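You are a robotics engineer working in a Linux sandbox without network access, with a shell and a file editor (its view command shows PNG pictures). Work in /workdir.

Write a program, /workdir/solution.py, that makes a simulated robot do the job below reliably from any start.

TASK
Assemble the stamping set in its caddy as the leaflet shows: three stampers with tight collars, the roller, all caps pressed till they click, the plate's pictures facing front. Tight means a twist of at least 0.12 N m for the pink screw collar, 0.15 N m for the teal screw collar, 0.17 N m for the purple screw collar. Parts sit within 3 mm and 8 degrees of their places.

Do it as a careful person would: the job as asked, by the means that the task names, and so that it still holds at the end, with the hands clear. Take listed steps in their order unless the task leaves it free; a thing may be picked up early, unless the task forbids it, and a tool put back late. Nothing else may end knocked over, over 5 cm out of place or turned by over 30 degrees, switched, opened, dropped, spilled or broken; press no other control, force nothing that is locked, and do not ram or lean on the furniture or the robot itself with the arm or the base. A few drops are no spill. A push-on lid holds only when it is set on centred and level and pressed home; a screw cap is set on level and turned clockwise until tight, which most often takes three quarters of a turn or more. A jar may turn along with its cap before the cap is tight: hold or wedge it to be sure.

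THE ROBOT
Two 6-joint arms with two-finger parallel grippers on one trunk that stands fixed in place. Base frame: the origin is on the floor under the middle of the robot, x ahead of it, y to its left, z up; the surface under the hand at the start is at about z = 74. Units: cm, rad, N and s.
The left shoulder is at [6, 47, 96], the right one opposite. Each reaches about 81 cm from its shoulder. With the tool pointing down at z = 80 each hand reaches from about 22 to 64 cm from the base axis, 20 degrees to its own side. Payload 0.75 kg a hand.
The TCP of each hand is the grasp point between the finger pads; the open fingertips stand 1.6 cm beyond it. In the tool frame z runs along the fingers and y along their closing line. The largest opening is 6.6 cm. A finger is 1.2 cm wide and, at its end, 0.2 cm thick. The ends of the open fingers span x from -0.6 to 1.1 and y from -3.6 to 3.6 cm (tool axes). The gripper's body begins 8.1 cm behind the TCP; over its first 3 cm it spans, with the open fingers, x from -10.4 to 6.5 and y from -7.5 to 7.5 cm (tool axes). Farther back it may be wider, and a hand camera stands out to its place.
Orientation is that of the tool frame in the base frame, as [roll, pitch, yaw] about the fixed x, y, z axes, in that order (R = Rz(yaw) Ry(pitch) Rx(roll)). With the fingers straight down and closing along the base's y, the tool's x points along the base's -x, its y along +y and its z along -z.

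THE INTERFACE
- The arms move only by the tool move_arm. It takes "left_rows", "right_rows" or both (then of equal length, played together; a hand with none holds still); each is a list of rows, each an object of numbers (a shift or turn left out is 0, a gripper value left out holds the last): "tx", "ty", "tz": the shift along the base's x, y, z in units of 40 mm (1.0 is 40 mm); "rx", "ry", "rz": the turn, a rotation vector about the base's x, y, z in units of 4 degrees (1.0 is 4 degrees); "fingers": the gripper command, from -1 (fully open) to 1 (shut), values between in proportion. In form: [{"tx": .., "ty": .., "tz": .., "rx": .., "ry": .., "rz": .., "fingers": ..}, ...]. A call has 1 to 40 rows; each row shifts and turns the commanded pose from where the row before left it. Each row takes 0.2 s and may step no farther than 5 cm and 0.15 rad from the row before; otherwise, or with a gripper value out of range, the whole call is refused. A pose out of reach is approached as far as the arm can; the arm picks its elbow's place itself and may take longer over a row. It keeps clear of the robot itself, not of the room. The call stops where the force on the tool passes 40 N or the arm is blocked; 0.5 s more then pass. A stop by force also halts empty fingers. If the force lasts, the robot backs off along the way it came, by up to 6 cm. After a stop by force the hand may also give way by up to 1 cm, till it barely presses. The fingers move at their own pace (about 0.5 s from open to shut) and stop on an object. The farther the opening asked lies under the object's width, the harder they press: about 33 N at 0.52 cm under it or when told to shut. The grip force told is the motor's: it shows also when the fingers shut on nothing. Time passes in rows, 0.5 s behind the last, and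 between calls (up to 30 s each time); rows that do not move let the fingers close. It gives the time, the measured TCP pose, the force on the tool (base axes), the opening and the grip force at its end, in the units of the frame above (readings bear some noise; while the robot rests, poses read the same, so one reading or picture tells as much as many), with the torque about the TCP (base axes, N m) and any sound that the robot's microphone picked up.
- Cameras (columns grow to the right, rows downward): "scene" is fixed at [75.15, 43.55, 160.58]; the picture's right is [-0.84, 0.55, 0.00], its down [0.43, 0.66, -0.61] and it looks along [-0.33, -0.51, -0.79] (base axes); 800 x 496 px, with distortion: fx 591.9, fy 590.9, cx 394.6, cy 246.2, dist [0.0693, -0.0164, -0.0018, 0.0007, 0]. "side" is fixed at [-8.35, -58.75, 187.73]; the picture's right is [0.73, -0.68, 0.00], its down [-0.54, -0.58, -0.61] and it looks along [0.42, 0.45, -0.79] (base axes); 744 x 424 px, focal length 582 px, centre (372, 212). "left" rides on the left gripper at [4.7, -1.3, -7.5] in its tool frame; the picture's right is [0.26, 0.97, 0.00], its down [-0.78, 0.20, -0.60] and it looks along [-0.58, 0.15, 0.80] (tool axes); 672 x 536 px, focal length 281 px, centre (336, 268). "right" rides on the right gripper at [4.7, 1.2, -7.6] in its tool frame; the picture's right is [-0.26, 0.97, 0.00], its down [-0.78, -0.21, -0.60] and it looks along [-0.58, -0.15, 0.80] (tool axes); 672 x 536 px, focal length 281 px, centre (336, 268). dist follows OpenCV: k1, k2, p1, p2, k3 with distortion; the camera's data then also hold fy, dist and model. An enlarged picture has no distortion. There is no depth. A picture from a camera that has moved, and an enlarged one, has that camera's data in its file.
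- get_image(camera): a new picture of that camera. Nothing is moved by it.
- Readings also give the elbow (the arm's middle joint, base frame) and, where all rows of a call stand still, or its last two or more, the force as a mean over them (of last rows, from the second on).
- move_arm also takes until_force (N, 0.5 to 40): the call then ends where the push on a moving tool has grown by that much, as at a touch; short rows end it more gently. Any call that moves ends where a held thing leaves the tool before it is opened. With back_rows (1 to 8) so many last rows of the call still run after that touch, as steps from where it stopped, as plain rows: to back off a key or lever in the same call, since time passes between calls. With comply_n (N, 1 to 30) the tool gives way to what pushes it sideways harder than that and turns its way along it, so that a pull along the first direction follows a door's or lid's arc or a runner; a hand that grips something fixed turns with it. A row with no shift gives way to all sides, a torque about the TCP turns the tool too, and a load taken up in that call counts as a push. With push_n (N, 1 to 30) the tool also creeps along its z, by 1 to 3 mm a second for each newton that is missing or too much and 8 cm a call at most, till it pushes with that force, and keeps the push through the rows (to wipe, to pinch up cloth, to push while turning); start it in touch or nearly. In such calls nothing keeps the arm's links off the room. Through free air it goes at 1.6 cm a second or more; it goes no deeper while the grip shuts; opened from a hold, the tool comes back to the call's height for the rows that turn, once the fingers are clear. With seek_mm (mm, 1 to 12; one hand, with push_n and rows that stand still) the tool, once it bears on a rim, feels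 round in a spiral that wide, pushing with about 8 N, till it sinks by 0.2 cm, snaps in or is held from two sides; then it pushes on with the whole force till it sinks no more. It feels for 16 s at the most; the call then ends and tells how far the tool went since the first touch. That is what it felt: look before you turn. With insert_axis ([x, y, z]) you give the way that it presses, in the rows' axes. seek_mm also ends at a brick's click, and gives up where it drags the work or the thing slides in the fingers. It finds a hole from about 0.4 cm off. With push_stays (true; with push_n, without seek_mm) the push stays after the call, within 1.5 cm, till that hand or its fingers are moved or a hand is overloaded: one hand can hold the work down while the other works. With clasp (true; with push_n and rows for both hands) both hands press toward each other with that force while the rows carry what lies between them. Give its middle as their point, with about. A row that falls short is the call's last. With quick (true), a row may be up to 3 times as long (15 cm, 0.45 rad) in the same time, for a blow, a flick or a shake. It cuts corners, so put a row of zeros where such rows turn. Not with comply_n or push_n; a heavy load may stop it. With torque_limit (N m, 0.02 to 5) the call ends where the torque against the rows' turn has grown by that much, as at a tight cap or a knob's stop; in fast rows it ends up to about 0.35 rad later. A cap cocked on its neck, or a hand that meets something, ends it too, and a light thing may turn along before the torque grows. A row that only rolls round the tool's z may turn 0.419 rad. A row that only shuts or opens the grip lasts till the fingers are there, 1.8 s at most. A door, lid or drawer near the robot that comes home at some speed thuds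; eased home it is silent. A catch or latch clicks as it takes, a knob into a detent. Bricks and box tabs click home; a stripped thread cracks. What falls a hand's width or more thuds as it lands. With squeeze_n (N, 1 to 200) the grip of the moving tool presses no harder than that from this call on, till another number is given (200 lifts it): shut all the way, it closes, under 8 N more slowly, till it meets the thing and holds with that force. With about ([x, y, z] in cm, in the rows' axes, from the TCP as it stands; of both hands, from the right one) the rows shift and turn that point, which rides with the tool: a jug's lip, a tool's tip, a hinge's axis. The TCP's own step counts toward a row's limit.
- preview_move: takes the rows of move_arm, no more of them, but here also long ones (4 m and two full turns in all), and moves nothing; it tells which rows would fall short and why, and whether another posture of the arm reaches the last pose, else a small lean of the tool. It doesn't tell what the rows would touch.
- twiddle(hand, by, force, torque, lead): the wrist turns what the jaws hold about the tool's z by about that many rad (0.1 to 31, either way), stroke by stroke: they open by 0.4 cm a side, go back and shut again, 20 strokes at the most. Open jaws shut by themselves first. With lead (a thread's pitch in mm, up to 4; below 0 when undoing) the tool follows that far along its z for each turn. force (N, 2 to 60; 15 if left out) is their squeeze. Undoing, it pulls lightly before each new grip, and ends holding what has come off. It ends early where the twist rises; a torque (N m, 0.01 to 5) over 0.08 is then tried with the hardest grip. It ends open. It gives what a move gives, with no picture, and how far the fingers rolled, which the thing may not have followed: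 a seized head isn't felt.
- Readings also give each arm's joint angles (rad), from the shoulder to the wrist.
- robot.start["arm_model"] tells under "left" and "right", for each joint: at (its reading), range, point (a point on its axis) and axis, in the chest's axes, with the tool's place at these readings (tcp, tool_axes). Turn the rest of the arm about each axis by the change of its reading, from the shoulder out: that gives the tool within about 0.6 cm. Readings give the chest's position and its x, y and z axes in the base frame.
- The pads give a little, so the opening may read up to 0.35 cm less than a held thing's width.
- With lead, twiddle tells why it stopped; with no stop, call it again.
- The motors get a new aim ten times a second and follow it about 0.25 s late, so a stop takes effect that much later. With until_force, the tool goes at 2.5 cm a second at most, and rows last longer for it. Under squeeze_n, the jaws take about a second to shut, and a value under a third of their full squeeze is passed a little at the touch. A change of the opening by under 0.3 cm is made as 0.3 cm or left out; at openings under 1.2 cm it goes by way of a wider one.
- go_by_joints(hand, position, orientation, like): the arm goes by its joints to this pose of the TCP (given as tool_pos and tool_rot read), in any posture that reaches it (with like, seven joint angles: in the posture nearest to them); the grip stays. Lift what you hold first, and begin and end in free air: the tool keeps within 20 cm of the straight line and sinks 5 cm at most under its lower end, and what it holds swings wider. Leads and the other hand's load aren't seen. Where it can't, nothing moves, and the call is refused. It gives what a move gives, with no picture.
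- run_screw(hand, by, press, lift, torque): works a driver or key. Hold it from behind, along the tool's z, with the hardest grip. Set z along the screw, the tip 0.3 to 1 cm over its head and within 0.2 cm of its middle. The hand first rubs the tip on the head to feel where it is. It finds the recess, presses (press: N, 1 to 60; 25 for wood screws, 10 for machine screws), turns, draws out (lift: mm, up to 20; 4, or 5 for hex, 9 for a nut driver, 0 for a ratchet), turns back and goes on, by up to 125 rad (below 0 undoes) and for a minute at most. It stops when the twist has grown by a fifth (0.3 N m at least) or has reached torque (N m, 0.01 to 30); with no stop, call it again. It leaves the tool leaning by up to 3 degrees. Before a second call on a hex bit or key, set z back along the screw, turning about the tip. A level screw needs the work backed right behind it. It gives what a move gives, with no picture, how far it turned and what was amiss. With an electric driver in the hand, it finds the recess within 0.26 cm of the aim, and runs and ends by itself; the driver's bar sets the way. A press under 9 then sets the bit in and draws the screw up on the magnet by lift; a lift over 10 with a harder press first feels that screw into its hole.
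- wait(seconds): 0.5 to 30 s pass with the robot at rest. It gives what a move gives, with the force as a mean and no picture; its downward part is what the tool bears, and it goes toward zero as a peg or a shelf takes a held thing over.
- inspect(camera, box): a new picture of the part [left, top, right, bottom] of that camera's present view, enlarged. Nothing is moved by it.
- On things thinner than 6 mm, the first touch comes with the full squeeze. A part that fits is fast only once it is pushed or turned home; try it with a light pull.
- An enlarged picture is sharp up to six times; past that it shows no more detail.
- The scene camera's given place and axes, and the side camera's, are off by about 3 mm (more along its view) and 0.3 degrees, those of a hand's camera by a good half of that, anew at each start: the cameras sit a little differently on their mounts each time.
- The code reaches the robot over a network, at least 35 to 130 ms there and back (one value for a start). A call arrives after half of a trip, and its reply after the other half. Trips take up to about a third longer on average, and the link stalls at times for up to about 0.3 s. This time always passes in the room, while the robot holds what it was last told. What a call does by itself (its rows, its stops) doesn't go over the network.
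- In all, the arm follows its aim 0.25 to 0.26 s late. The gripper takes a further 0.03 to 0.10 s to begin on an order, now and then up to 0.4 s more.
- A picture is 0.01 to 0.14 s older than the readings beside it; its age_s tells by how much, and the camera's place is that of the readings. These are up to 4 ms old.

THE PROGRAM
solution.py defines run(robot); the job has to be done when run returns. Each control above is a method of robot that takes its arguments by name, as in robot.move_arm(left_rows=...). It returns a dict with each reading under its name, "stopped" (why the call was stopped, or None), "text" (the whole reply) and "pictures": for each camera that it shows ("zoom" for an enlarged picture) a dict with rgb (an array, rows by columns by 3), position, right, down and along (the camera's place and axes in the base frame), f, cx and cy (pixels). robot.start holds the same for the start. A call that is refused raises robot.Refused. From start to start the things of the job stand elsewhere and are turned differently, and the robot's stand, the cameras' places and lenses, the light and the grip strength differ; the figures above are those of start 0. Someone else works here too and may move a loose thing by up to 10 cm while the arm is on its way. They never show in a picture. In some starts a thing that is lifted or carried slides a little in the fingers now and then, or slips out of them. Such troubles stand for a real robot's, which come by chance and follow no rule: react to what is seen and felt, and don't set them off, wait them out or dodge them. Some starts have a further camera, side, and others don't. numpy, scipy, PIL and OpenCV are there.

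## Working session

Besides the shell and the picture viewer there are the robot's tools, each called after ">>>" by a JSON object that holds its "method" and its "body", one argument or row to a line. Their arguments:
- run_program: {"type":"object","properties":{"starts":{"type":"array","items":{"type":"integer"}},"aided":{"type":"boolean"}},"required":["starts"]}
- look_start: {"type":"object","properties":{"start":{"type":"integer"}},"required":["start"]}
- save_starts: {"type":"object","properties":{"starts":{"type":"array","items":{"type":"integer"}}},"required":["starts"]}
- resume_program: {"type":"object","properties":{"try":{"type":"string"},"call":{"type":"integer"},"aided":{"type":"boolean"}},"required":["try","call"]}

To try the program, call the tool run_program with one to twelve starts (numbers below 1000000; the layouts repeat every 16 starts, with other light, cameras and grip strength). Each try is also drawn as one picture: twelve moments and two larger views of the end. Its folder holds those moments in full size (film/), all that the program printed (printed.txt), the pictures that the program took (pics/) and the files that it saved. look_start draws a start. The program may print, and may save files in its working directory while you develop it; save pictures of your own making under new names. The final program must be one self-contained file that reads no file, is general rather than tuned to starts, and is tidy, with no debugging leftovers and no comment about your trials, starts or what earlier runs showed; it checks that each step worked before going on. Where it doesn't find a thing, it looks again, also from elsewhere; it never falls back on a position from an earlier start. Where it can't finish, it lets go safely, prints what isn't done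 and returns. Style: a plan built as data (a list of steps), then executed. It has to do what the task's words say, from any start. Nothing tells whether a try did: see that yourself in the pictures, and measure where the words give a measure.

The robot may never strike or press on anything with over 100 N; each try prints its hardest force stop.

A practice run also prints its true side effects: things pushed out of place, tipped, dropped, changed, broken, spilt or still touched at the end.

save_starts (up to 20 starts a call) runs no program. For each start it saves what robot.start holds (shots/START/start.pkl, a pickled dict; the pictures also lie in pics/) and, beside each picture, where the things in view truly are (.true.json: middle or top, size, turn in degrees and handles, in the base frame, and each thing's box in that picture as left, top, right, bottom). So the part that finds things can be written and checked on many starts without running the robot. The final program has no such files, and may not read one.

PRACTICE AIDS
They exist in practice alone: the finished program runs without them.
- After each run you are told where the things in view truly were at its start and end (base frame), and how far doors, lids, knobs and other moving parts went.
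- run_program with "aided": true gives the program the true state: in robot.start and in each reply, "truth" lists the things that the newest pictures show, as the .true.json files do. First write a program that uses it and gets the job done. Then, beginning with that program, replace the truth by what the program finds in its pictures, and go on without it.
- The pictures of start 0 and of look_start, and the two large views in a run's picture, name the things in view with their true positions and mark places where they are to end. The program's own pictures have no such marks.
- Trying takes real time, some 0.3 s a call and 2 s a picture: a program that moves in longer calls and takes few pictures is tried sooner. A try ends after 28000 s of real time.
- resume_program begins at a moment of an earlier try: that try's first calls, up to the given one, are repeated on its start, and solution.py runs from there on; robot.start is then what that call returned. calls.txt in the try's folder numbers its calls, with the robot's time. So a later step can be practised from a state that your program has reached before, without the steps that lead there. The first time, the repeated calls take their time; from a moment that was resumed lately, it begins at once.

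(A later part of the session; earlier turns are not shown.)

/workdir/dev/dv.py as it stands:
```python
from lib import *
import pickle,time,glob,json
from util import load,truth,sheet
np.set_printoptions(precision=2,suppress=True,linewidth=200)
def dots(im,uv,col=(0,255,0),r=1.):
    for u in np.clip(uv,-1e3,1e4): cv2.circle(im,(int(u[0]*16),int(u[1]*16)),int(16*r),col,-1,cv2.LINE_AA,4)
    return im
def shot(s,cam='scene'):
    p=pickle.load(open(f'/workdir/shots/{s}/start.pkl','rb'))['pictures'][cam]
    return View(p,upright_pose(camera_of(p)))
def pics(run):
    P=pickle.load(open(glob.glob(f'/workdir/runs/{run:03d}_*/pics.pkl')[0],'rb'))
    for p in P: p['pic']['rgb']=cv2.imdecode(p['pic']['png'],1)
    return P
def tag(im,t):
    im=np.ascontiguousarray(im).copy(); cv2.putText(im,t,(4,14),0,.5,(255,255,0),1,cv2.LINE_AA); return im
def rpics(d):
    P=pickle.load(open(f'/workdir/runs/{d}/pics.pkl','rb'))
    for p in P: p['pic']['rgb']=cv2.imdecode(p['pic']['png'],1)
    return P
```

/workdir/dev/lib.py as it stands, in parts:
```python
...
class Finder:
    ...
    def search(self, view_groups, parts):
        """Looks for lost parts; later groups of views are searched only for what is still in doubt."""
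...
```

>>> {"method": "run_program", "body": {
  "starts": [32,35,36,37,38,39,40,41,42,43,45,46],
  "aided": true
}}

```text
start 32: the program ran to its end; ended at 2376 s after 1605 calls; force stops 0; side effects: none; picture: runs/024_start32/film.png
truly, at the start (base frame, cm): pink stamper barrel middle [60.6, 13.7, 77.4], turned 76.0 degrees; small jelly head middle [37.6, 31.9, 74.9], turned 161.0 degrees; teal stamper barrel middle [65.4, 3.9, 76.6], turned -69.0 degrees; medium jelly head middle [35.2, 5.4, 76.0], turned -17.0 degrees; purple stamper barrel middle [36.9, 21.2, 77.4], turned 19.0 degrees; large jelly head middle [44.8, 18.8, 76.0], turned -59.0 degrees; roller handle middle [64.6, -21.8, 79.8], turned 109.0 degrees; refill roll middle [51.7, -29.2, 77.2], turned -90.0 degrees; winter picture plate middle [37.4, -11.5, 77.8], turned -90.0 degrees; pink screw collar middle [59.0, -21.0, 75.6], turned -90.0 degrees; pink dust cap middle [37.3, -29.5, 75.8], turned -90.0 degrees; teal screw collar middle [44.5, -29.5, 75.6], turned -90.0 degrees; teal dust cap middle [37.0, -1.5, 75.8], turned -145.0 degrees; purple screw collar middle [44.5, -21.2, 75.6], turned -90.0 degrees; purple dust cap middle [36.3, 11.6, 75.8], turned -37.0 degrees; yellow end cap middle [51.7, -21.2, 75.4], turned -90.0 degrees
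truly, at the end (base frame, cm): pink stamper barrel middle [51.6, 8.4, 78.2], turned 29.0 degrees; small jelly head middle [51.6, 8.4, 81.2], turned 28.0 degrees; teal stamper barrel middle [51.5, 1.9, 78.2], turned -30.0 degrees; purple stamper barrel middle [51.4, -5.2, 78.2], turned -92.0 degrees; roller handle middle [51.4, -12.2, 81.0], turned 94.0 degrees; refill roll middle [51.4, -12.2, 83.5], turned 105.0 degrees; winter picture plate middle [56.9, -1.5, 78.6], turned -91.0 degrees; pink screw collar middle [51.6, 8.4, 81.4], turned -12.0 degrees; pink dust cap middle [37.3, -29.5, 75.8], turned -90.0 degrees; teal screw collar middle [51.5, 1.9, 80.8], turned 17.0 degrees; teal dust cap middle [51.5, 1.9, 82.1], turned -114.0 degrees; purple screw collar middle [51.4, -5.2, 80.8], turned 54.0 degrees; purple dust cap middle [51.4, -5.2, 82.1], turned -62.0 degrees; yellow end cap middle [51.4, -12.2, 86.6], turned 157.0 degrees; stamping caddy middle [53.4, -2.0, 75.9], turned -91.0 degrees; grey parts board middle [48.5, -2.0, 75.3], turned -90.0 degrees
put the teal barrel: the teal barrel does not sit right
put the pink collar: the pink collar does not sit right
put the pink jelly: the pink jelly is not where it was
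put the pink jelly: the pink jelly is not where it was
put the pink jelly: the pink jelly is not where it was
put the pink jelly: the pink jelly is not where it was
put the pink jelly: the pink jelly is not where it was
not parked right
done 18 of 23 calls 1605 real 1914 ['1#129 the teal barrel does not sit right', '10#860 the pink collar does not sit right', '5#925 the pink jelly is not where it was', '5#1002 the pink jelly is not where it was', '5#1067 the pink jelly is not where it was', '5#1138 the pink jelly is not where it was', '5#1203 the pink jelly is not where it was']

start 35: the program ran to its end; ended at 2265 s after 1572 calls; force stops 0; side effects: none; picture: runs/024_start35/film.png
truly, at the start (base frame, cm): pink stamper barrel middle [62.1, 22.0, 77.4], turned -79.0 degrees; small jelly head middle [47.8, 10.1, 76.0], turned 8.0 degrees; teal stamper barrel middle [55.6, 24.1, 77.4], turned 148.0 degrees; medium jelly head middle [44.3, 5.3, 76.0], turned 128.0 degrees; purple stamper barrel middle [35.5, 20.4, 77.4], turned 30.0 degrees; large jelly head middle [35.3, 13.6, 76.0], turned -4.0 degrees; roller handle middle [67.0, -34.7, 79.8], turned 60.0 degrees; refill roll middle [51.9, -33.0, 77.2], turned 138.0 degrees; winter picture plate middle [37.4, -16.5, 77.8], turned -90.0 degrees; pink screw collar middle [59.0, -26.0, 75.6], turned -90.0 degrees; pink dust cap middle [37.5, -32.7, 75.8], turned -93.0 degrees; teal screw collar middle [44.5, -34.5, 75.6], turned -90.0 degrees; teal dust cap middle [37.0, -1.2, 75.8], turned 89.0 degrees; purple screw collar middle [44.5, -26.2, 75.6], turned -90.0 degrees; purple dust cap middle [37.7, 5.0, 75.8], turned -90.0 degrees; yellow end cap middle [51.7, -26.2, 75.4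], turned -90.0 degrees
truly, at the end (base frame, cm): pink stamper barrel middle [51.6, 3.4, 78.2], turned -93.0 degrees; teal stamper barrel middle [51.6, -3.1, 78.2], turned 89.0 degrees; purple stamper barrel middle [51.6, -10.3, 78.2], turned 88.0 degrees; large jelly head middle [51.7, -10.3, 81.2], turned -27.0 degrees; roller handle middle [51.7, -17.3, 81.0], turned -55.0 degrees; refill roll middle [51.7, -17.3, 83.5], turned -28.0 degrees; winter picture plate middle [57.2, -6.4, 78.6], turned -90.0 degrees; pink screw collar middle [51.6, 3.4, 80.8], turned -37.0 degrees; pink dust cap middle [51.6, 3.4, 82.1], turned 48.0 degrees; teal screw collar middle [51.6, -3.1, 80.8], turned 50.0 degrees; teal dust cap middle [51.6, -3.1, 82.3], turned 69.0 degrees; purple screw collar middle [51.9, -10.3, 81.8], turned -26.0 degrees; purple dust cap middle [37.7, 5.0, 75.8], turned -90.0 degrees; yellow end cap middle [51.7, -17.3, 86.6], turned 160.0 degrees; stamping caddy middle [53.5, -7.0, 75.9], turned -90.0 degrees; grey parts board middle [48.5, -7.0, 75.3], turned -90.0 degrees
put the teal jelly: the teal jelly does not go in
put the purple collar: the purple collar does not sit right
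put the purple jelly: the purple jelly is not where it was
put the purple jelly: the purple jelly is not where it was
put the purple jelly: the purple jelly is not where it was
put the purple jelly: the purple jelly is not where it was
put the purple jelly: the purple jelly is not where it was
not parked right
done 18 of 23 calls 1572 real 1848 ['4#327 the teal jelly does not go in', '6#503 the purple collar does not sit right', '3#560 the purple jelly is not where it was', '3#617 the purple jelly is not where it was', '3#674 the purple jelly is not where it was', '3#731 the purple jelly is not where it was', '3#788 the purple jelly is not where it was']

start 36: the program ran to its end; ended at 1978 s after 1327 calls; force stops 0; side effects: none; picture: runs/024_start36/film.png
truly, at the start (base frame, cm): pink stamper barrel middle [57.8, 14.1, 77.4], turned 91.0 degrees; small jelly head middle [53.3, 21.9, 76.0], turned -150.0 degrees; teal stamper barrel middle [63.1, -9.4, 77.4], turned 105.0 degrees; medium jelly head middle [47.3, 23.3, 76.0], turned 104.0 degrees; purple stamper barrel middle [36.2, 28.4, 77.4], turned 137.0 degrees; large jelly head middle [36.0, 21.0, 76.0], turned -167.0 degrees; roller handle middle [71.6, -29.0, 79.8], turned -120.0 degrees; refill roll middle [53.0, -31.1, 77.2], turned 72.0 degrees; winter picture plate middle [37.4, -11.5, 77.8], turned -90.0 degrees; pink screw collar middle [59.2, -19.7, 75.6], turned 77.0 degrees; pink dust cap middle [37.3, -29.5, 75.8], turned -90.0 degrees; teal screw collar middle [44.5, -29.5, 75.6], turned -90.0 degrees; teal dust cap middle [37.3, 1.0, 75.8], turned -90.0 degrees; purple screw collar middle [46.1, -20.7, 75.6], turned -94.0 degrees; purple dust cap middle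 [37.7, 10.0, 75.8], turned -90.0 degrees; yellow end cap middle [51.7, -21.2, 75.4], turned -90.0 degrees
truly, at the end (base frame, cm): pink stamper barrel middle [51.6, 8.4, 78.2], turned 89.0 degrees; teal stamper barrel middle [51.5, 2.0, 78.2], turned 89.0 degrees; purple stamper barrel middle [51.5, -5.2, 78.2], turned 28.0 degrees; roller handle middle [51.5, -12.2, 81.0], turned -139.0 degrees; refill roll middle [51.5, -12.2, 83.5], turned -157.0 degrees; winter picture plate middle [57.0, -1.4, 78.6], turned -90.0 degrees; pink screw collar middle [51.6, 8.4, 80.8], turned 123.0 degrees; pink dust cap middle [51.6, 8.4, 82.1], turned 9.0 degrees; teal screw collar middle [51.5, 2.0, 80.8], turned 42.0 degrees; teal dust cap middle [51.5, 2.0, 82.1], turned -36.0 degrees; purple screw collar middle [51.5, -5.2, 80.8], turned -12.0 degrees; purple dust cap middle [51.5, -5.2, 82.1], turned -165.0 degrees; yellow end cap middle [51.5, -12.2, 86.6], turned 148.0 degrees
done 23 of 23 calls 1327 real 1526 []

start 37: the program ran to its end; ended at 1977 s after 1274 calls; force stops 0; side effects: none; picture: runs/024_start37/film.png
truly, at the start (base frame, cm): pink stamper barrel middle [56.5, 14.0, 75.2], turned 112.0 degrees; small jelly head middle [38.9, 16.7, 76.0], turned -84.0 degrees; teal stamper barrel middle [56.2, 0.2, 75.6], turned 90.0 degrees; medium jelly head middle [34.5, 22.9, 76.0], turned 22.0 degrees; purple stamper barrel middle [41.0, 28.8, 77.4], turned -13.0 degrees; large jelly head middle [27.8, 19.2, 76.0], turned -146.0 degrees; roller handle middle [59.4, -32.4, 75.9], turned 111.0 degrees; refill roll middle [43.6, -28.8, 77.2], turned 37.0 degrees; winter picture plate middle [27.4, -11.5, 77.8], turned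 -90.0 degrees; pink screw collar middle [49.6, -23.0, 75.6], turned -40.0 degrees; pink dust cap middle [27.3, -29.5, 75.8], turned -90.0 degrees; teal screw collar middle [35.4, -29.9, 75.6], turned 141.0 degrees; teal dust cap middle [27.9, -4.6, 75.8], turned -24.0 degrees; purple screw collar middle [34.5, -21.2, 75.6], turned -90.0 degrees; purple dust cap middle [29.1, 4.4, 75.8], turned 59.0 degrees; yellow end cap middle [41.7, -21.2, 75.4], turned -90.0 degrees
truly, at the end (base frame, cm): pink stamper barrel middle [41.8, 8.2, 78.4], turned -47.0 degrees; teal stamper barrel middle [41.6, 2.0, 78.2], turned 146.0 degrees; medium jelly head middle [41.6, 2.0, 81.2], turned 85.0 degrees; purple stamper barrel middle [41.5, -5.2, 78.2], turned 28.0 degrees; large jelly head middle [41.5, -5.3, 81.2], turned -73.0 degrees; roller handle middle [59.4, -32.4, 75.9], turned 111.0 degrees; refill roll middle [43.6, -28.8, 77.2], turned 37.0 degrees; winter picture plate middle [27.5, -11.5, 77.8], turned -90.0 degrees; pink screw collar middle [39.5, 6.1, 78.7], turned -56.0 degrees; pink dust cap middle [27.3, -29.5, 75.8], turned -90.0 degrees; teal screw collar middle [41.6, 2.0, 80.8], turned -64.0 degrees; teal dust cap middle [27.9, -4.6, 75.8], turned -24.0 degrees; purple screw collar middle [41.5, -5.2, 80.8], turned 103.0 degrees; purple dust cap middle [29.1, 4.4, 75.8], turned 59.0 degrees; yellow end cap middle [41.7, -21.2, 75.4], turned -90.0 degrees; stamping caddy middle [43.4, -2.0, 75.9], turned -91.0 degrees
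put the pink collar: the pink collar does not sit right
put the pink collar: the pink collar does not sit right
put the pink collar: the pink collar is not where it was
put the pink collar: the pink collar is not where it was
put the pink jelly: no grasp takes the pink jelly to its place
put the pink jelly: the pink jelly is not where it was
put the pink jelly: the pink jelly is not where it was
not parked left
done 9 of 23 calls 1274 real 1799 ['10#784 the pink collar does not sit right', '10#865 the pink collar does not sit right', '10#914 the pink collar is not where it was', '10#1005 the pink collar is not where it was', '5#1062 no grasp takes the pink jelly to its place', '5#1127 the pink jelly is not where it was', '5#1198 the pink jelly is not where it was', '5#1274 the pink jelly is not where it was']

start 38: the program ran to its end; ended at 1465 s after 916 calls; force stops 1, the hardest at 40 N; side effects: none; picture: runs/024_start38/film.png
truly, at the start (base frame, cm): pink stamper barrel middle [65.0, 12.3, 76.6], turned 11.0 degrees; small jelly head middle [40.4, 18.3, 76.0], turned 147.0 degrees; teal stamper barrel middle [68.5, 22.0, 75.6], turned 79.0 degrees; medium jelly head middle [42.4, 29.2, 76.0], turned -47.0 degrees; purple stamper barrel middle [51.7, 25.2, 77.4], turned -99.0 degrees; large jelly head middle [49.9, 18.3, 76.0], turned -124.0 degrees; roller handle middle [70.5, -31.9, 75.9], turned -110.0 degrees; refill roll middle [51.7, -29.2, 77.2], turned -90.0 degrees; winter picture plate middle [37.4, -11.5, 77.8], turned -90.0 degrees; pink screw collar middle [59.0, -21.0, 75.6], turned -90.0 degrees; pink dust cap middle [37.3, -29.5, 75.8], turned -90.0 degrees; teal screw collar middle [44.5, -29.5, 75.6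], turned -90.0 degrees; teal dust cap middle [37.3, 1.0, 75.8], turned -90.0 degrees; purple screw collar middle [45.1, -19.3, 75.6], turned 13.0 degrees; purple dust cap middle [37.3, 8.8, 75.8], turned -160.0 degrees; yellow end cap middle [51.7, -21.2, 75.4], turned -90.0 degrees
truly, at the end (base frame, cm): pink stamper barrel middle [53.7, 14.4, 76.0], turned 178.0 degrees; small jelly head middle [40.4, 18.4, 76.0], turned 147.0 degrees; teal stamper barrel middle [49.0, 2.4, 78.4], turned -91.0 degrees; medium jelly head middle [42.0, 31.9, 75.3], turned 9.0 degrees; purple stamper barrel middle [51.4, -4.9, 78.2], turned -30.0 degrees; large jelly head middle [49.9, 18.4, 76.0], turned -123.0 degrees; roller handle middle [70.5, -31.9, 75.9], turned -110.0 degrees; refill roll middle [51.6, -29.1, 77.2], turned -90.0 degrees; winter picture plate middle [37.2, -11.4, 77.8], turned -90.0 degrees; pink screw collar middle [58.9, -20.9, 75.6], turned -90.0 degrees; pink dust cap middle [37.2, -29.4, 75.8], turned -90.0 degrees; teal screw collar middle [44.4, -29.4, 75.6], turned -90.0 degrees; teal dust cap middle [37.3, 1.1, 75.8], turned -90.0 degrees; purple screw collar middle [45.0, -19.2, 75.6], turned 13.0 degrees; purple dust cap middle [37.3, 8.9, 75.8], turned -160.0 degrees; yellow end cap middle [51.6, -21.1, 75.4], turned -90.0 degrees
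put the teal barrel: the fingers are 2.7 cm apart and do not hold the part
put the pink barrel: the fingers are 1.9 cm apart and do not hold the part
put the purple barrel: the purple barrel is not where it was
put the purple barrel: the purple barrel is not where it was
put the teal barrel: the teal barrel does not sit right
put the pink barrel: the pink barrel looks different each time
put the teal barrel: stopped in row 7 (left hand): the force on the tool passed its limit at 40 N (the readings are from after the stop); the commanded pose is now the measured one
not parked left
done 1 of 23 calls 916 real 1578 ['1#251 the fingers are 2.7 cm apart and do not hold the part', '2#450 the fingers are 1.9 cm apart and do not hold the part', '0#477 the purple barrel is not where it was', '0#506 the purple barrel is not where it was', '1#656 the teal barrel does not sit right', '2#705 the pink barrel looks different each time', '1#860 stopped in row 7 (left hand): the force on the tool passed its limit a', '2#916 the pink barrel looks different each time']

start 39: the program ran to its end; ended at 1659 s after 1037 calls; force stops 0; side effects: none; picture: runs/024_start39/film.png
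truly, at the start (base frame, cm): pink stamper barrel middle [51.6, 8.8, 77.4], turned -75.0 degrees; small jelly head middle [34.7, 19.0, 76.0], turned 67.0 degrees; teal stamper barrel middle [58.0, -15.6, 77.4], turned 19.0 degrees; medium jelly head middle [41.1, 11.1, 76.0], turned -145.0 degrees; purple stamper barrel middle [44.4, 19.3, 77.4], turned -10.0 degrees; large jelly head middle [29.7, 6.2, 76.0], turned -3.0 degrees; roller handle middle [62.0, -41.5, 79.8], turned -87.0 degrees; refill roll middle [45.4, -39.2, 77.2], turned 111.0 degrees; winter picture plate middle [32.4, -21.5, 77.8], turned -90.0 degrees; pink screw collar middle [54.0, -31.0, 75.6], turned -90.0 degrees; pink dust cap middle [32.3, -39.5, 75.8], turned -90.0 degrees; teal screw collar middle [39.5, -39.5, 75.6], turned -90.0 degrees; teal dust cap middle [34.0, -8.3, 75.8], turned -157.0 degrees; purple screw collar middle [37.8, -29.3, 75.6], turned 103.0 degrees; purple dust cap middle [32.7, 0.0, 75.8], turned -90.0 degrees; yellow end cap middle [46.7, -31.2, 75.4], turned -90.0 degrees
truly, at the end (base frame, cm): pink stamper barrel middle [46.5, -1.7, 78.3], turned -35.0 degrees; small jelly head middle [46.6, -1.7, 81.4], turned 86.0 degrees; teal stamper barrel middle [46.5, -8.1, 78.2], turned 27.0 degrees; medium jelly head middle [46.6, -8.1, 81.2], turned -108.0 degrees; purple stamper barrel middle [46.5, -15.3, 78.2], turned -151.0 degrees; large jelly head middle [46.5, -15.3, 81.2], turned -169.0 degrees; roller handle middle [62.0, -41.5, 79.8], turned -87.0 degrees; refill roll middle [45.4, -39.2, 77.2], turned 111.0 degrees; winter picture plate middle [32.5, -21.5, 77.8], turned -90.0 degrees; pink screw collar middle [46.5, -1.7, 80.9], turned -160.0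 degrees; pink dust cap middle [32.3, -39.5, 75.8], turned -90.0 degrees; teal screw collar middle [46.5, -8.1, 81.4], turned -99.0 degrees; teal dust cap middle [34.0, -8.3, 75.8], turned -157.0 degrees; purple screw collar middle [46.5, -15.3, 80.8], turned -12.0 degrees; purple dust cap middle [32.7, 0.0, 75.8], turned -90.0 degrees; yellow end cap middle [46.7, -31.2, 75.4], turned -90.0 degrees
put the purple barrel: the purple barrel does not sit right
put the pink jelly: the pink jelly is not where it was
put the pink jelly: the pink jelly looks different each time
put the teal collar: the teal collar does not sit right
put the teal collar: the teal collar is not where it was
put the teal collar: no grasp takes the teal collar to its place
put the teal collar: no grasp takes the teal collar to its place
not parked right
done 10 of 23 calls 1037 real 1566 ['0#157 the purple barrel does not sit right', '5#394 the pink jelly is not where it was', '5#448 the pink jelly looks different each time', '8#740 the teal collar does not sit right', '8#984 the teal collar is not where it was', '8#1003 no grasp takes the teal collar to its place', '8#1017 no grasp takes the teal collar to its place', '8#1037 the teal collar is not where it was']

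start 40: the program ran to its end; ended at 2854 s after 1985 calls; force stops 0; side effects: none; picture: runs/024_start40/film.png
truly, at the start (base frame, cm): pink stamper barrel middle [57.5, -9.6, 77.4], turned 97.0 degrees; small jelly head middle [30.1, -0.2, 76.0], turned -17.0 degrees; teal stamper barrel middle [58.3, 12.5, 77.4], turned -131.0 degrees; medium jelly head middle [39.1, 2.9, 76.0], turned -167.0 degrees; purple stamper barrel middle [46.7, 20.2, 77.4], turned -99.0 degrees; large jelly head middle [34.3, 20.0, 76.0], turned -14.0 degrees; roller handle middle [56.4, -31.4, 80.6], turned 166.0 degrees; refill roll middle [46.7, -34.2, 77.2], turned -90.0 degrees; winter picture plate middle [32.4, -16.5, 77.8], turned -90.0 degrees; pink screw collar middle [54.0, -26.0, 75.6], turned -90.0 degrees; pink dust cap middle [31.5, -32.9, 75.8], turned 134.0 degrees; teal screw collar middle [39.5, -34.5, 75.6], turned -90.0 degrees; teal dust cap middle [30.7, -6.4, 75.8], turned 0.0 degrees; purple screw collar middle [39.2, -27.6, 75.6], turned -15.0 degrees; purple dust cap middle [32.7, 5.0, 75.8], turned -90.0 degrees; yellow end cap middle [46.7, -26.2, 75.4], turned -90.0 degrees
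truly, at the end (base frame, cm): pink stamper barrel middle [46.3, 3.2, 78.2], turned 151.0 degrees; teal stamper barrel middle [46.4, -3.2, 78.2], turned -149.0 degrees; medium jelly head middle [46.4, -3.2, 81.2], turned 61.0 degrees; purple stamper barrel middle [46.5, -10.4, 78.2], turned -29.0 degrees; roller handle middle [46.5, -17.4, 81.0], turned 5.0 degrees; refill roll middle [46.6, -17.4, 83.5], turned 106.0 degrees; winter picture plate middle [52.0, -6.6, 78.6], turned -89.0 degrees; pink screw collar middle [46.3, 3.2, 80.8], turned 56.0 degrees; pink dust cap middle [46.3, 3.2, 82.1], turned 132.0 degrees; teal screw collar middle [46.4, -3.2, 80.8], turned -8.0 degrees; teal dust cap middle [47.7, -5.9, 78.9], turned -2.0 degrees; purple screw collar middle [46.5, -10.4, 80.8], turned -129.0 degrees; purple dust cap middle [46.5, -10.4, 82.1], turned 173.0 degrees; yellow end cap middle [46.5, -17.4, 86.7], turned 102.0 degrees; stamping caddy middle [48.3, -7.1, 75.9], turned -89.0 degrees; grey parts board middle [43.5, -7.0, 75.3], turned -90.0 degrees
put the pink cap: the pink cap does not sit right
put the teal barrel: no grasp takes the teal barrel to its place
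put the teal barrel: the teal barrel looks different each time
put the teal barrel: stopped in row 4 (right hand): the held thing left the tool; the commanded pose is now the measured one
put the teal barrel: the fingers are 4.0 cm apart and do not hold the part
put the teal barrel: stopped in row 2 (right hand): the held thing left the tool; the commanded pose is now the measured one
put the pink cap: no grasp takes the pink cap to its place
not parked right
done 17 of 23 calls 1985 real 2197 ['16#1066 the pink cap does not sit right', '1#1134 no grasp takes the teal barrel to its place', '1#1226 the teal barrel looks different each time', '1#1344 stopped in row 4 (right hand): the held thing left the tool; the comma', '1#1427 the fingers are 4.0 cm apart and do not hold the part', '1#1499 stopped in row 2 (right hand): the held thing left the tool; the comma', '16#1561 no grasp takes the pink cap to its place']

start 41: the program ran to its end; ended at 2386 s after 1520 calls; force stops 0; side effects: none; picture: runs/024_start41/film.png
truly, at the start (base frame, cm): pink stamper barrel middle [51.1, 17.3, 77.4], turned 67.0 degrees; small jelly head middle [30.0, -10.6, 76.0], turned -83.0 degrees; teal stamper barrel middle [62.3, 24.3, 76.6], turned -156.0 degrees; medium jelly head middle [28.0, 28.1, 75.2], turned 107.0 degrees; purple stamper barrel middle [37.6, 26.6, 77.0], turned 172.0 degrees; large jelly head middle [45.9, 17.8, 76.0], turned -168.0 degrees; roller handle middle [55.3, -45.0, 75.9], turned 171.0 degrees; refill roll middle [46.7, -34.2, 77.2], turned -90.0 degrees; winter picture plate middle [32.4, -16.5, 77.8], turned -90.0 degrees; pink screw collar middle [54.0, -26.0, 75.6], turned -90.0 degrees; pink dust cap middle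 [32.3, -34.5, 75.8], turned -90.0 degrees; teal screw collar middle [39.5, -34.5, 75.6], turned -90.0 degrees; teal dust cap middle [32.6, -5.0, 75.8], turned -176.0 degrees; purple screw collar middle [38.4, -24.2, 75.6], turned 102.0 degrees; purple dust cap middle [32.7, 5.0, 75.8], turned -90.0 degrees; yellow end cap middle [48.3, -24.7, 75.4], turned -52.0 degrees
truly, at the end (base frame, cm): pink stamper barrel middle [46.9, 3.3, 78.2], turned 27.0 degrees; small jelly head middle [46.9, 3.3, 81.2], turned -164.0 degrees; teal stamper barrel middle [46.9, -3.1, 78.2], turned -152.0 degrees; purple stamper barrel middle [46.8, -10.3, 78.2], turned 28.0 degrees; roller handle middle [46.8, -17.3, 81.0], turned 150.0 degrees; refill roll middle [46.8, -17.3, 83.5], turned 156.0 degrees; winter picture plate middle [52.4, -6.5, 78.6], turned -90.0 degrees; pink screw collar middle [46.9, 3.3, 80.8], turned -129.0 degrees; pink dust cap middle [46.9, 3.3, 82.1], turned 18.0 degrees; teal screw collar middle [46.9, -3.1, 80.8], turned 52.0 degrees; teal dust cap middle [46.9, -3.1, 82.1], turned 177.0 degrees; purple screw collar middle [46.8, -10.3, 80.8], turned -7.0 degrees; purple dust cap middle [46.8, -10.3, 82.1], turned 154.0 degrees; yellow end cap middle [46.8, -17.3, 86.6], turned 25.0 degrees; grey parts board middle [43.6, -7.0, 75.3], turned -90.0 degrees
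put the pink jelly: the pink jelly does not go in
done 23 of 23 calls 1520 real 1899 ['5#424 the pink jelly does not go in']

start 42: the program ran to its end; ended at 2210 s after 1443 calls; force stops 0; side effects: none; picture: runs/024_start42/film.png
truly, at the start (base frame, cm): pink stamper barrel middle [54.6, 23.8, 76.6], turned -31.0 degrees; small jelly head middle [27.6, 23.2, 76.0], turned -139.0 degrees; teal stamper barrel middle [58.7, 0.8, 75.6], turned -111.0 degrees; medium jelly head middle [42.0, 21.3, 76.0], turned 24.0 degrees; purple stamper barrel middle [28.3, 35.0, 76.0], turned 3.0 degrees; large jelly head middle [35.1, 15.6, 76.0], turned -171.0 degrees; roller handle middle [50.9, -26.4, 80.6], turned -65.0 degrees; refill roll middle [40.4, -30.8, 77.2], turned 106.0 degrees; winter picture plate middle [27.4, -11.5, 77.8], turned -90.0 degrees; pink screw collar middle [49.0, -21.0, 75.6], turned -90.0 degrees; pink dust cap middle [27.3, -29.5, 75.8], turned -90.0 degrees; teal screw collar middle [34.5, -29.5, 75.6], turned -90.0 degrees; teal dust cap middle [28.0, -4.6, 75.8], turned 23.0 degrees; purple screw collar middle [34.5, -21.2, 75.6], turned -90.0 degrees; purple dust cap middle [27.7, 10.0, 75.8], turned -90.0 degrees; yellow end cap middle [41.7, -21.2, 75.4], turned -90.0 degrees
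truly, at the end (base frame, cm): pink stamper barrel middle [41.6, 8.4, 78.2], turned -32.0 degrees; teal stamper barrel middle [41.6, 2.0, 78.2], turned -151.0 degrees; purple stamper barrel middle [41.6, -5.2, 78.2], turned 89.0 degrees; roller handle middle [41.6, -12.2, 81.0], turned -177.0 degrees; refill roll middle [41.6, -12.1, 83.5], turned -8.0 degrees; winter picture plate middle [47.0, -1.4, 78.6], turned -90.0 degrees; pink screw collar middle [41.6, 8.4, 80.8], turned 57.0 degrees; pink dust cap middle [41.6, 8.4, 82.1], turned -121.0 degrees; teal screw collar middle [41.6, 2.0, 80.8], turned 19.0 degrees; teal dust cap middle [41.6, 2.0, 82.1], turned 24.0 degrees; purple screw collar middle [41.6, -5.2, 80.8], turned -116.0 degrees; purple dust cap middle [41.6, -5.2, 82.1], turned 26.0 degrees; yellow end cap middle [41.6, -12.2, 86.6], turned 159.0 degrees; grey parts board middle [38.5, -2.0, 75.3], turned -90.0 degrees; stamping caddy middle [43.5, -1.9, 75.9], turned -90.0 degrees
put the teal collar: the fingers are 0.0 cm apart and do not hold the part
done 23 of 23 calls 1443 real 1704 ['8#637 the fingers are 0.0 cm apart and do not hold the part']

start 43: the program ran to its end; ended at 2242 s after 1450 calls; force stops 0; side effects: none; picture: runs/024_start43/film.png
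truly, at the start (base frame, cm): pink stamper barrel middle [67.7, 21.6, 75.2], turned 94.0 degrees; small jelly head middle [41.4, 15.2, 76.0], turned -146.0 degrees; teal stamper barrel middle [68.3, 15.7, 75.6], turned -89.0 degrees; medium jelly head middle [38.6, 26.6, 76.0], turned 89.0 degrees; purple stamper barrel middle [46.9, 26.7, 77.4], turned 105.0 degrees; large jelly head middle [51.9, 18.9, 76.0], turned -11.0 degrees; roller handle middle [36.4, -19.6, 80.6], turned -10.0 degrees; refill roll middle [51.7, -29.2, 77.2], turned -90.0 degrees; winter picture plate middle [37.4, -11.5, 77.8], turned -90.0 degrees; pink screw collar middle [59.0, -21.0, 75.6], turned -90.0 degrees; pink dust cap middle [37.3, -29.5, 75.8], turned -90.0 degrees; teal screw collar middle [44.5, -29.5, 75.6], turned -90.0 degrees; teal dust cap middle [37.3, 1.0, 75.8], turned -90.0 degrees; purple screw collar middle [46.1, -21.1, 75.6], turned -3.0 degrees; purple dust cap middle [37.7, 10.0, 75.8], turned -90.0 degrees; yellow end cap middle [51.7, -21.2, 75.4], turned -90.0 degrees
truly, at the end (base frame, cm): pink stamper barrel middle [51.6, 8.3, 78.2], turned 88.0 degrees; small jelly head middle [51.6, 8.3, 81.2], turned -55.0 degrees; teal stamper barrel middle [51.6, 1.9, 78.2], turned 149.0 degrees; purple stamper barrel middle [51.5, -5.3, 78.2], turned 29.0 degrees; roller handle middle [51.5, -12.3, 81.0], turned -33.0 degrees; refill roll middle [51.5, -12.2, 83.5], turned 104.0 degrees; winter picture plate middle [57.0, -1.6, 78.6], turned -90.0 degrees; pink screw collar middle [51.6, 8.3, 80.8], turned -5.0 degrees; pink dust cap middle [51.6, 8.3, 82.1], turned -126.0 degrees; teal screw collar middle [51.6, 1.9, 80.8], turned -103.0 degrees; teal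 dust cap middle [51.6, 1.9, 82.1], turned -37.0 degrees; purple screw collar middle [51.5, -5.3, 80.8], turned 41.0 degrees; purple dust cap middle [51.5, -5.3, 82.1], turned -164.0 degrees; yellow end cap middle [51.5, -12.3, 86.6], turned -67.0 degrees
done 23 of 23 calls 1450 real 1733 []

start 45: the program ran to its end; ended at 1815 s after 1029 calls; force stops 0; side effects: set jelly large is still touched; picture: runs/024_start45/film.png
truly, at the start (base frame, cm): pink stamper barrel middle [59.8, 25.2, 76.6], turned -11.0 degrees; small jelly head middle [38.2, 4.0, 76.0], turned 179.0 degrees; teal stamper barrel middle [58.2, -13.3, 77.4], turned 100.0 degrees; medium jelly head middle [37.4, 13.2, 76.0], turned -69.0 degrees; purple stamper barrel middle [31.1, 26.2, 77.0], turned 12.0 degrees; large jelly head middle [31.8, 12.1, 76.0], turned 42.0 degrees; roller handle middle [60.3, -24.4, 79.8], turned 178.0 degrees; refill roll middle [46.7, -34.2, 77.2], turned -90.0 degrees; winter picture plate middle [32.4, -16.5, 77.8], turned -90.0 degrees; pink screw collar middle [54.0, -26.0, 75.6], turned -90.0 degrees; pink dust cap middle [32.3, -34.5, 75.8], turned -90.0 degrees; teal screw collar middle [41.0, -35.2, 75.6], turned 95.0 degrees; teal dust cap middle [32.2, -5.3, 75.8], turned -105.0 degrees; purple screw collar middle [39.5, -26.2, 75.6], turned -90.0 degrees; purple dust cap middle [32.7, 5.0, 75.8], turned -90.0 degrees; yellow end cap middle [45.4, -25.4, 75.4], turned 13.0 degrees
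truly, at the end (base frame, cm): pink stamper barrel middle [47.1, 3.7, 78.2], turned -30.0 degrees; small jelly head middle [38.3, 4.1, 76.0], turned 179.0 degrees; teal stamper barrel middle [57.4, -13.8, 77.4], turned 41.0 degrees; medium jelly head middle [37.5, 13.3, 76.0], turned -69.0 degrees; purple stamper barrel middle [47.0, -9.9, 78.2], turned -151.0 degrees; large jelly head middle [46.1, -10.7, 82.2], turned 161.0 degrees; roller handle middle [60.7, -29.8, 75.9], turned -177.0 degrees; refill roll middle [46.8, -34.1, 77.2], turned -90.0 degrees; winter picture plate middle [32.7, -16.4, 77.8], turned -90.0 degrees; pink screw collar middle [54.1, -25.9, 75.6], turned -90.0 degrees; pink dust cap middle [32.4, -34.4, 75.8], turned -90.0 degrees; teal screw collar middle [41.1, -35.1, 75.6], turned 95.0 degrees; teal dust cap middle [32.3, -5.2, 75.8], turned -105.0 degrees; purple screw collar middle [39.6, -26.1, 75.6], turned -90.0 degrees; purple dust cap middle [32.8, 5.1, 75.8], turned -90.0 degrees; yellow end cap middle [45.5, -25.3, 75.4], turned 13.0 degrees
put the teal barrel: the teal barrel does not go in
put the teal barrel: the teal barrel does not go in
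put the teal barrel: the teal barrel does not go in
put the teal barrel: the teal barrel does not go in
put the teal barrel: the teal barrel does not go in
put the teal barrel: the teal barrel does not go in
~~~~^^^^^^^^^^^^^^^^^^^^^^^^^^^^
  File "solution.py", line 2110, in deliver
    self.set_down(hand, grasp.grip, step, origin, route.choose_place(hand, grasp.grip, [origin])[1])
    ~~~~~~~~~~~~~^^^^^^^^^^^^^^^^^^^^^^^^^^^^^^^^^^^^^^^^^^^^^^^^^^^^^^^^^^^^^^^^^^^^^^^^^^^^^^^^^^^
  File "solution.py", line 2080, in set_down
    self.travel(hand, shift((place.entry + 2.0) * Z) @ goal @ inv(hand.hold))
                      ~~~~~~~~~~~~~~~~~~~~~~~~~~~~~~~^~~~~~
ValueError: matmul: Input operand 1 does not have enough dimensions (has 0, gufunc core with signature (n?,k),(k,m?)->(n?,m?) requires 1)

not parked right
done 2 of 23 calls 1029 real 1827 ['1#271 the teal barrel does not go in', '1#434 the teal barrel does not go in', '1#549 the teal barrel does not go in', '1#653 the teal barrel does not go in', '1#784 the teal barrel does not go in', '1#896 the teal barrel does not go in']

start 46: the program ran to its end; ended at 1795 s after 1203 calls; force stops 0; side effects: none; picture: runs/024_start46/film.png
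truly, at the start (base frame, cm): pink stamper barrel middle [50.5, 21.3, 77.4], turned -94.0 degrees; small jelly head middle [33.9, 18.4, 76.0], turned -98.0 degrees; teal stamper barrel middle [58.2, -20.1, 77.4], turned -36.0 degrees; medium jelly head middle [46.1, 17.4, 76.0], turned 75.0 degrees; purple stamper barrel middle [30.1, 13.7, 77.4], turned -8.0 degrees; large jelly head middle [44.1, 23.1, 76.0], turned 37.0 degrees; roller handle middle [54.0, -34.5, 80.6], turned -90.0 degrees; refill roll middle [46.7, -34.2, 77.2], turned -90.0 degrees; winter picture plate middle [32.4, -16.5, 77.8], turned -90.0 degrees; pink screw collar middle [54.0, -26.0, 75.6], turned -90.0 degrees; pink dust cap middle [32.3, -34.5, 75.8], turned -90.0 degrees; teal screw collar middle [39.5, -34.5, 75.6], turned -90.0 degrees; teal dust cap middle [30.5, -4.2, 75.8], turned -42.0 degrees; purple screw collar middle [39.5, -26.2, 75.6], turned -90.0 degrees; purple dust cap middle [32.7, 5.0, 75.8], turned -90.0 degrees; yellow end cap middle [46.7, -26.2, 75.4], turned -90.0 degrees
truly, at the end (base frame, cm): pink stamper barrel middle [46.6, 3.3, 78.2], turned -34.0 degrees; small jelly head middle [46.6, 3.3, 81.2], turned 94.0 degrees; teal stamper barrel middle [46.5, -3.1, 78.2], turned 27.0 degrees; medium jelly head middle [46.5, -3.1, 81.2], turned 73.0 degrees; purple stamper barrel middle [46.5, -10.3, 78.2], turned 28.0 degrees; large jelly head middle [46.5, -10.3, 81.2], turned -126.0 degrees; roller handle middle [46.4, -17.3, 81.0], turned -164.0 degrees; refill roll middle [46.4, -17.3, 83.5], turned 157.0 degrees; winter picture plate middle [52.0, -6.6, 78.6], turned -90.0 degrees; pink screw collar middle [46.6, 3.3, 80.8], turned 54.0 degrees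; pink dust cap middle [46.6, 3.3, 82.1], turned -138.0 degrees; teal screw collar middle [46.5, -3.1, 80.8], turned -167.0 degrees; teal dust cap middle [46.5, -3.1, 82.1], turned -104.0 degrees; purple screw collar middle [46.5, -10.3, 80.8], turned -21.0 degrees; purple dust cap middle [46.5, -10.3, 82.1], turned -112.0 degrees; yellow end cap middle [46.4, -17.3, 86.6], turned 58.0 degrees
done 23 of 23 calls 1203 real 1395 []
```

```bash
cd /workdir; cat > dev/lg.py <<'E'
import sys,re
# lg.py RUN START FROM TO : log lines between call numbers
run,st,a,b=sys.argv[1],sys.argv[2],int(sys.argv[3]),int(sys.argv[4])
n=0
for l in open(f'/workdir/runs/{run}_start{st}/log.txt'):
    m=re.search(r'#(\d+)',l)
    if m: n=int(m.group(1))
    if a<=n<=b: print(re.sub(r' +',' ',l.rstrip())[:190])
E
python dev/lg.py 024 32 60 165; echo ......; python dev/lg.py 024 32 815 930; cat dev/rl.py
```

```text
 #61 survey 169s caddy [53.63 -1.07 77.2 ] leaflet [70.93 -7.94]
 pink jelly [37.68 32.04 74.87] s0.63 az -99 err [-0.04 -0.79 -0.03] tilt 105/99
 teal jelly [35.55 5.56 75.59] s0.81 az 111 err [ 0.22 -0.77 -0.41] tilt 0/0
STEP 1 put teal barrel #61 t70
 grasp left tilt 45 az -37 camz -0.7 q [-0.63 1.17 0.69 -0.05 0.47 0.08] h4.4 rise 2.3 1 0.2s
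 #67 locate s0.69 [65.69 4.82 76.53] err [ 0.16 -0.01 -0.07] tilt 1/0 dyaw -6
 grasp left tilt 44 az -30 camz -0.7 q [-0.65 1.19 0.65 0.16 0.51 -0.22] h4.4 rise 2.3 1 0.3s
 land 2 [ 0.18 -0.06 0.34] trim [ 2. 5. 1. -7. 4. 8.]
 #73 look left: not registered
 #73 locate s0.72 [65.71 4.79 76.61] err [ 0.19 -0.04 0.01] tilt 1/0 dyaw 2
 #77 down [-0.06 0.08 -0.34] [-0.65 1.19 0.67 0.16 0.49 -0.22] F [-1.1 1.4 1.9]
 #79 look left: not registered
 #79 held s0.61 sup0.40 w3.24 foot [3.1 0.07 3.91] err [ 0.35 -0.07 0.05] tilt 1/0 dyaw -3
 #81 look left: not registered
 #81 held s0.76 sup0.68 w3.24 foot [3.18 0.04 3.8 ] err [0.14 0.04 0.09] tilt 3/0 dyaw -1
 place seat left tilt 42 az 11 camz -0.7 q [-0.97 1.05 0.88 0.78 1.01 -1.51]
 #86 held s0.66 sup0.65 w3.24 foot [3.19 0.07 3.81] err [0.1 0.03 0.08] tilt 0/2 dyaw -2
 #95 held s0.67 sup0.68 w3.24 foot [3.2 0.06 3.79] err [ 0.06 -0.02 0.11] tilt 0/2 dyaw -2
 #95 lower from [-0.02 -0.01 2.01] [ 0.1 -0.2 -0.3]
 #98 lowered False [ 0.6 -0.18 1.4 ] F [-6.5 7.6 12.9]
 #99 held s0.66 sup0.57 w3.24 foot [3.53 0.1 3.35] err [-0.06 0.04 0.21] tilt 5/6 dyaw -2
 #102 held s0.63 sup0.62 w3.24 foot [3.51 0.12 3.37] err [-0.11 0.03 0.14] tilt 0/2 dyaw -2
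 #111 held s0.68 sup0.66 w3.24 foot [3.5 0.12 3.39] err [-0.1 0. 0.16] tilt 0/1 dyaw -1
 #120 held s0.66 sup0.64 w3.24 foot [3.49 0.12 3.39] err [-0.05 0.06 0.15] tilt 0/2 dyaw -2
 #120 lower from [-0.05 0.07 1.95] [0.1 0.2 0.2]
 #124 lowered True [0.33 0.05 0.22] F [-0.5 -1.9 8.4]
 #129 check_seated teal barrel s0.73 sup0.81 moved [0.36 0.07 0.17] err [0.28 0.07 0.06] tilt 3/5 dyaw 1
 TROUBLE #129 the teal barrel does not sit right
 #148 survey 12s caddy [53.63 -1.07 77.2 ] leaflet [70.93 -7.94]
 pink jelly [37.68 32.04 74.87] s0.63 az -100 err [-0.05 -0.79 -0.03] tilt 105/99
 teal barrel [51.89 2.79 78.46] s0.65 az -16 err [-0.04 -0.04 0.16] tilt 7/5 dyaw 3
 teal jelly [35.55 5.56 75.59] s0.83 az 111 err [ 0.22 -0.77 -0.41] tilt 0/0
STEP 0 put purple barrel #148 t215
 grasp left tilt 37 az 35 camz -0.6 q [-1.01 0.51 1.95 0.84 0.91 -2.21] h4.4 rise 2.3 1 0.3s
 #154 locate s0.83 [37.01 22.15 77.36] err [-0.02 0.02 -0.04] tilt 0/0 dyaw 1
 grasp left tilt 38 az 35 camz -0.6 q [-1.01 0.5 1.97 0.86 0.9 -2.24] h4.4 rise 2.3 1 0.3s
 #158 locate s0.83 [37.01 22.11 77.38] err [-0.01 -0.02 -0.02] tilt 0/0 dyaw 1
 #164 look left: not registered
 #164 held s0.85 sup0.90 w4.10 foot [3.21 0.09 4.28] err [-0.1 0.08 0.08] tilt 1/0 dyaw 0
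......
 #817 lowered False [0.16 0.15 0.61] F [-1.8 -2.9 7.9]
 #818 look right: not registered
 #818 held s0.60 sup0.74 w3.24 foot [ 1.06 -0.08 1.34] err [ 0.01 -0.1 0.33] tilt 16/13
 restate True right [0. 0. 0. 0. 0. 0.] -> [ -0. -0. 1. 10. 1. -15.]
 #824 look right: not registered
 #824 held s0.83 sup0.79 w3.16 foot [ 0.59 -0.09 1.26] err [0.2 0.17 0.4 ] tilt 6/45
 #824 line_up pink barrel s0.63 sup0.63 moved [ 0. -0.01 -0. ] err [0.09 0.18 0.14] tilt 3/0 dyaw -2
 #825 MOVED pink jelly [51.5, 8.3, 81.2] 0 -> [51.7, 7.8, 81.3] 7
 #826 MOVED pink jelly [51.7, 7.8, 81.3] 7 -> [51.3, 8.2, 81.2] 2
 #827 MOVED pink jelly [51.3, 8.2, 81.2] 2 -> [51.2, 7.8, 81.5] 16
 #829 MOVED pink jelly [51.2, 7.9, 81.3] 6 -> [51.6, 8.4, 81.2] 0
 #832 MOVED pink jelly [51.6, 8.4, 81.2] 0 -> [51.6, 8.9, 81.3] 10
 #833 held s0.47 sup0.48 w3.16 foot [ 0.61 -0.09 1.31] err [0.33 0.77 0.24] tilt 11/16
 #833 line_up pink barrel s0.39 sup0.35 moved [0.01 0.02 0.02] err [0.1 0.03 0.05] tilt 4/6 dyaw 1
 #834 MOVED pink jelly [51.6, 8.9, 81.3] 9 -> [51.6, 8.3, 81.2] 0
 #842 look right: not registered
 #842 held s0.54 sup0.63 w3.12 foot [ 0.56 -0.11 1.44] err [0.39 0.92 0.34] tilt 3/27
 #842 line_up pink barrel s0.54 sup0.72 moved [0.01 0.02 0. ] err [0.12 0.22 0.14] tilt 4/0 dyaw 1
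 #847 look right: not registered
 #847 held s0.52 sup0.58 w3.12 foot [ 0.56 -0.09 1.45] err [0.39 0.91 0.29] tilt 0/24
 #847 line_up pink barrel s0.54 sup0.68 moved [-0. 0.01 -0. ] err [0.13 0.23 0.13] tilt 4/0 dyaw 2
 #847 lower from [-0.07 0.02 1.62] [-0.2 0.3 0.1]
 #850 lowered False [0.26 0.25 0.72] F [ 0.1 -0.2 9.1]
 #851 look right: not registered
 #851 held s0.55 sup0.67 w3.12 foot [ 0.55 -0.09 1.44] err [0.41 0.93 0.31] tilt 1/26
 #853 MOVED pink jelly [51.6, 8.4, 81.2] 1 -> [52.1, 8.8, 81.3] 8
 #853 move_arm STOP stopped in row 2 (right hand): it sank and bears again, or is held from two sides; the commanded pose is now t
 #860 check_seated pink collar s0.69 sup0.85 moved [ 0.35 -0.19 0.2 ] err [-0.1 -0.06 0.17] tilt 7/8
 TROUBLE #860 the pink collar does not sit right
 #879 <genexpr> purple collar s0.69 sup0.79 moved [-0.06 -0.07 -0.01] err [ 0.15 -0.06 0.08] tilt 1/0
 #879 <genexpr> purple collar s0.69 sup0.86 moved [-0.08 -0.04 -0. ] err [ 0.12 -0.02 0.09] tilt 1/0
 #879 <genexpr> purple collar s0.68 sup0.83 moved [-0.12 -0.01 0.02] err [0.08 0.01 0.11] tilt 2/0
 #879 <genexpr> teal collar s0.74 sup0.88 moved [-0.05 -0.06 0. ] err [ 0.08 -0.05 0.08] tilt 0/0
 #879 <genexpr> teal collar s0.78 sup0.93 moved [-0.09 -0.04 0.01] err [ 0.04 -0.03 0.09] tilt 1/0
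 #879 <genexpr> teal collar s0.77 sup0.94 moved [-0.05 -0.06 -0. ] err [ 0.08 -0.05 0.07] tilt 0/0
 #879 <genexpr> pink jelly s0.00 sup0.12 moved [-0.02 0.02 -0. ] err [-0.64 -0.4 -0. ] tilt 1/8
 #879 <genexpr> pink jelly s0.01 sup0.12 moved [ 0. 0.02 -0. ] err [-0.61 -0.4 0. ] tilt 1/8
 #879 <genexpr> pink jelly s-0.01 sup0.16 moved [-0.15 0.04 0. ] err [-0.79 -0.38 0.01] tilt 2/8
 #879 <genexpr> pink barrel s0.54 sup0.60 moved [ 0.01 0.02 -0.02] err [-0.18 0.13 0.01] tilt 6/8 dyaw 2
 #879 <genexpr> pink barrel s0.52 sup0.57 moved [-0. 0.02 -0.02] err [-0.2 0.13 0.01] tilt 6/8 dyaw 2
 #879 <genexpr> pink barrel s0.53 sup0.54 moved [ 0.06 -0.02 -0. ] err [ 0. -0.03 0.03] tilt 4/8 dyaw 1
 #917 survey 44s caddy [53.63 -1.07 77.2 ] leaflet [70.93 -7.94]
 pink jelly [51.72 9.2 81.3 ] s0.45 az 82 err [-0.61 -0.43 0. ] tilt 1/8
 pink collar [52.28 9.58 81.55] s0.64 az 78 err [-0.05 0.05 0.05] tilt 10/8
STEP 5 put pink jelly #917 t1376
 grasp left tilt 18 az 35 camz 0.3 q [-0.82 1. 0.74 0.3 1.34 1.67] h1.8 rise 2.3 1 9.0s
 TROUBLE #925 the pink jelly is not where it was
from dv import *
from util import load
def looks(run):
    d=glob.glob(f'/workdir/runs/{run}*')[0]; L=pickle.load(open(d+'/looks.pkl','rb'))
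    import os
    F=sorted([f for f in glob.glob(d+'/pics/*.png') if f.endswith(('left.png','right.png')) and not os.path.basename(f).startswith('000')],key=lambda f:int(os.path.basename(f).split('_')[0]))
    if len(F)!=len(L): print('pics',len(F),'looks',len(L))
    for l,f in zip(L[::-1],F[::-1]): l['file']=f
    return L
def lview(l):
    f=l['file']
    v=View(load(f),l['pose'])
    for side in(-1,1): v.hide(apply(l['tool'],finger_corners(l['opening'],side)),6)
    return v
def lscene(l):
    sc=Scene(l['caddy']); sc.leaflet=l['leaflet']
    for n,(pose,pl,s) in l['parts'].items(): p=sc.parts[n]; p.pose,p.placed,p.score=pose,pl,s
    return sc
def drawpart(im,v,shape,pose,col=(0,255,0)):
    for _,px in outlines(v,shape,pose): cv2.polylines(im,[np.round(px*16).astype(np.int32)],True,col,1,cv2.LINE_AA,4)
    return im
def up(im,k): return cv2.resize(im,None,fx=k,fy=k,interpolation=cv2.INTER_CUBIC)
```

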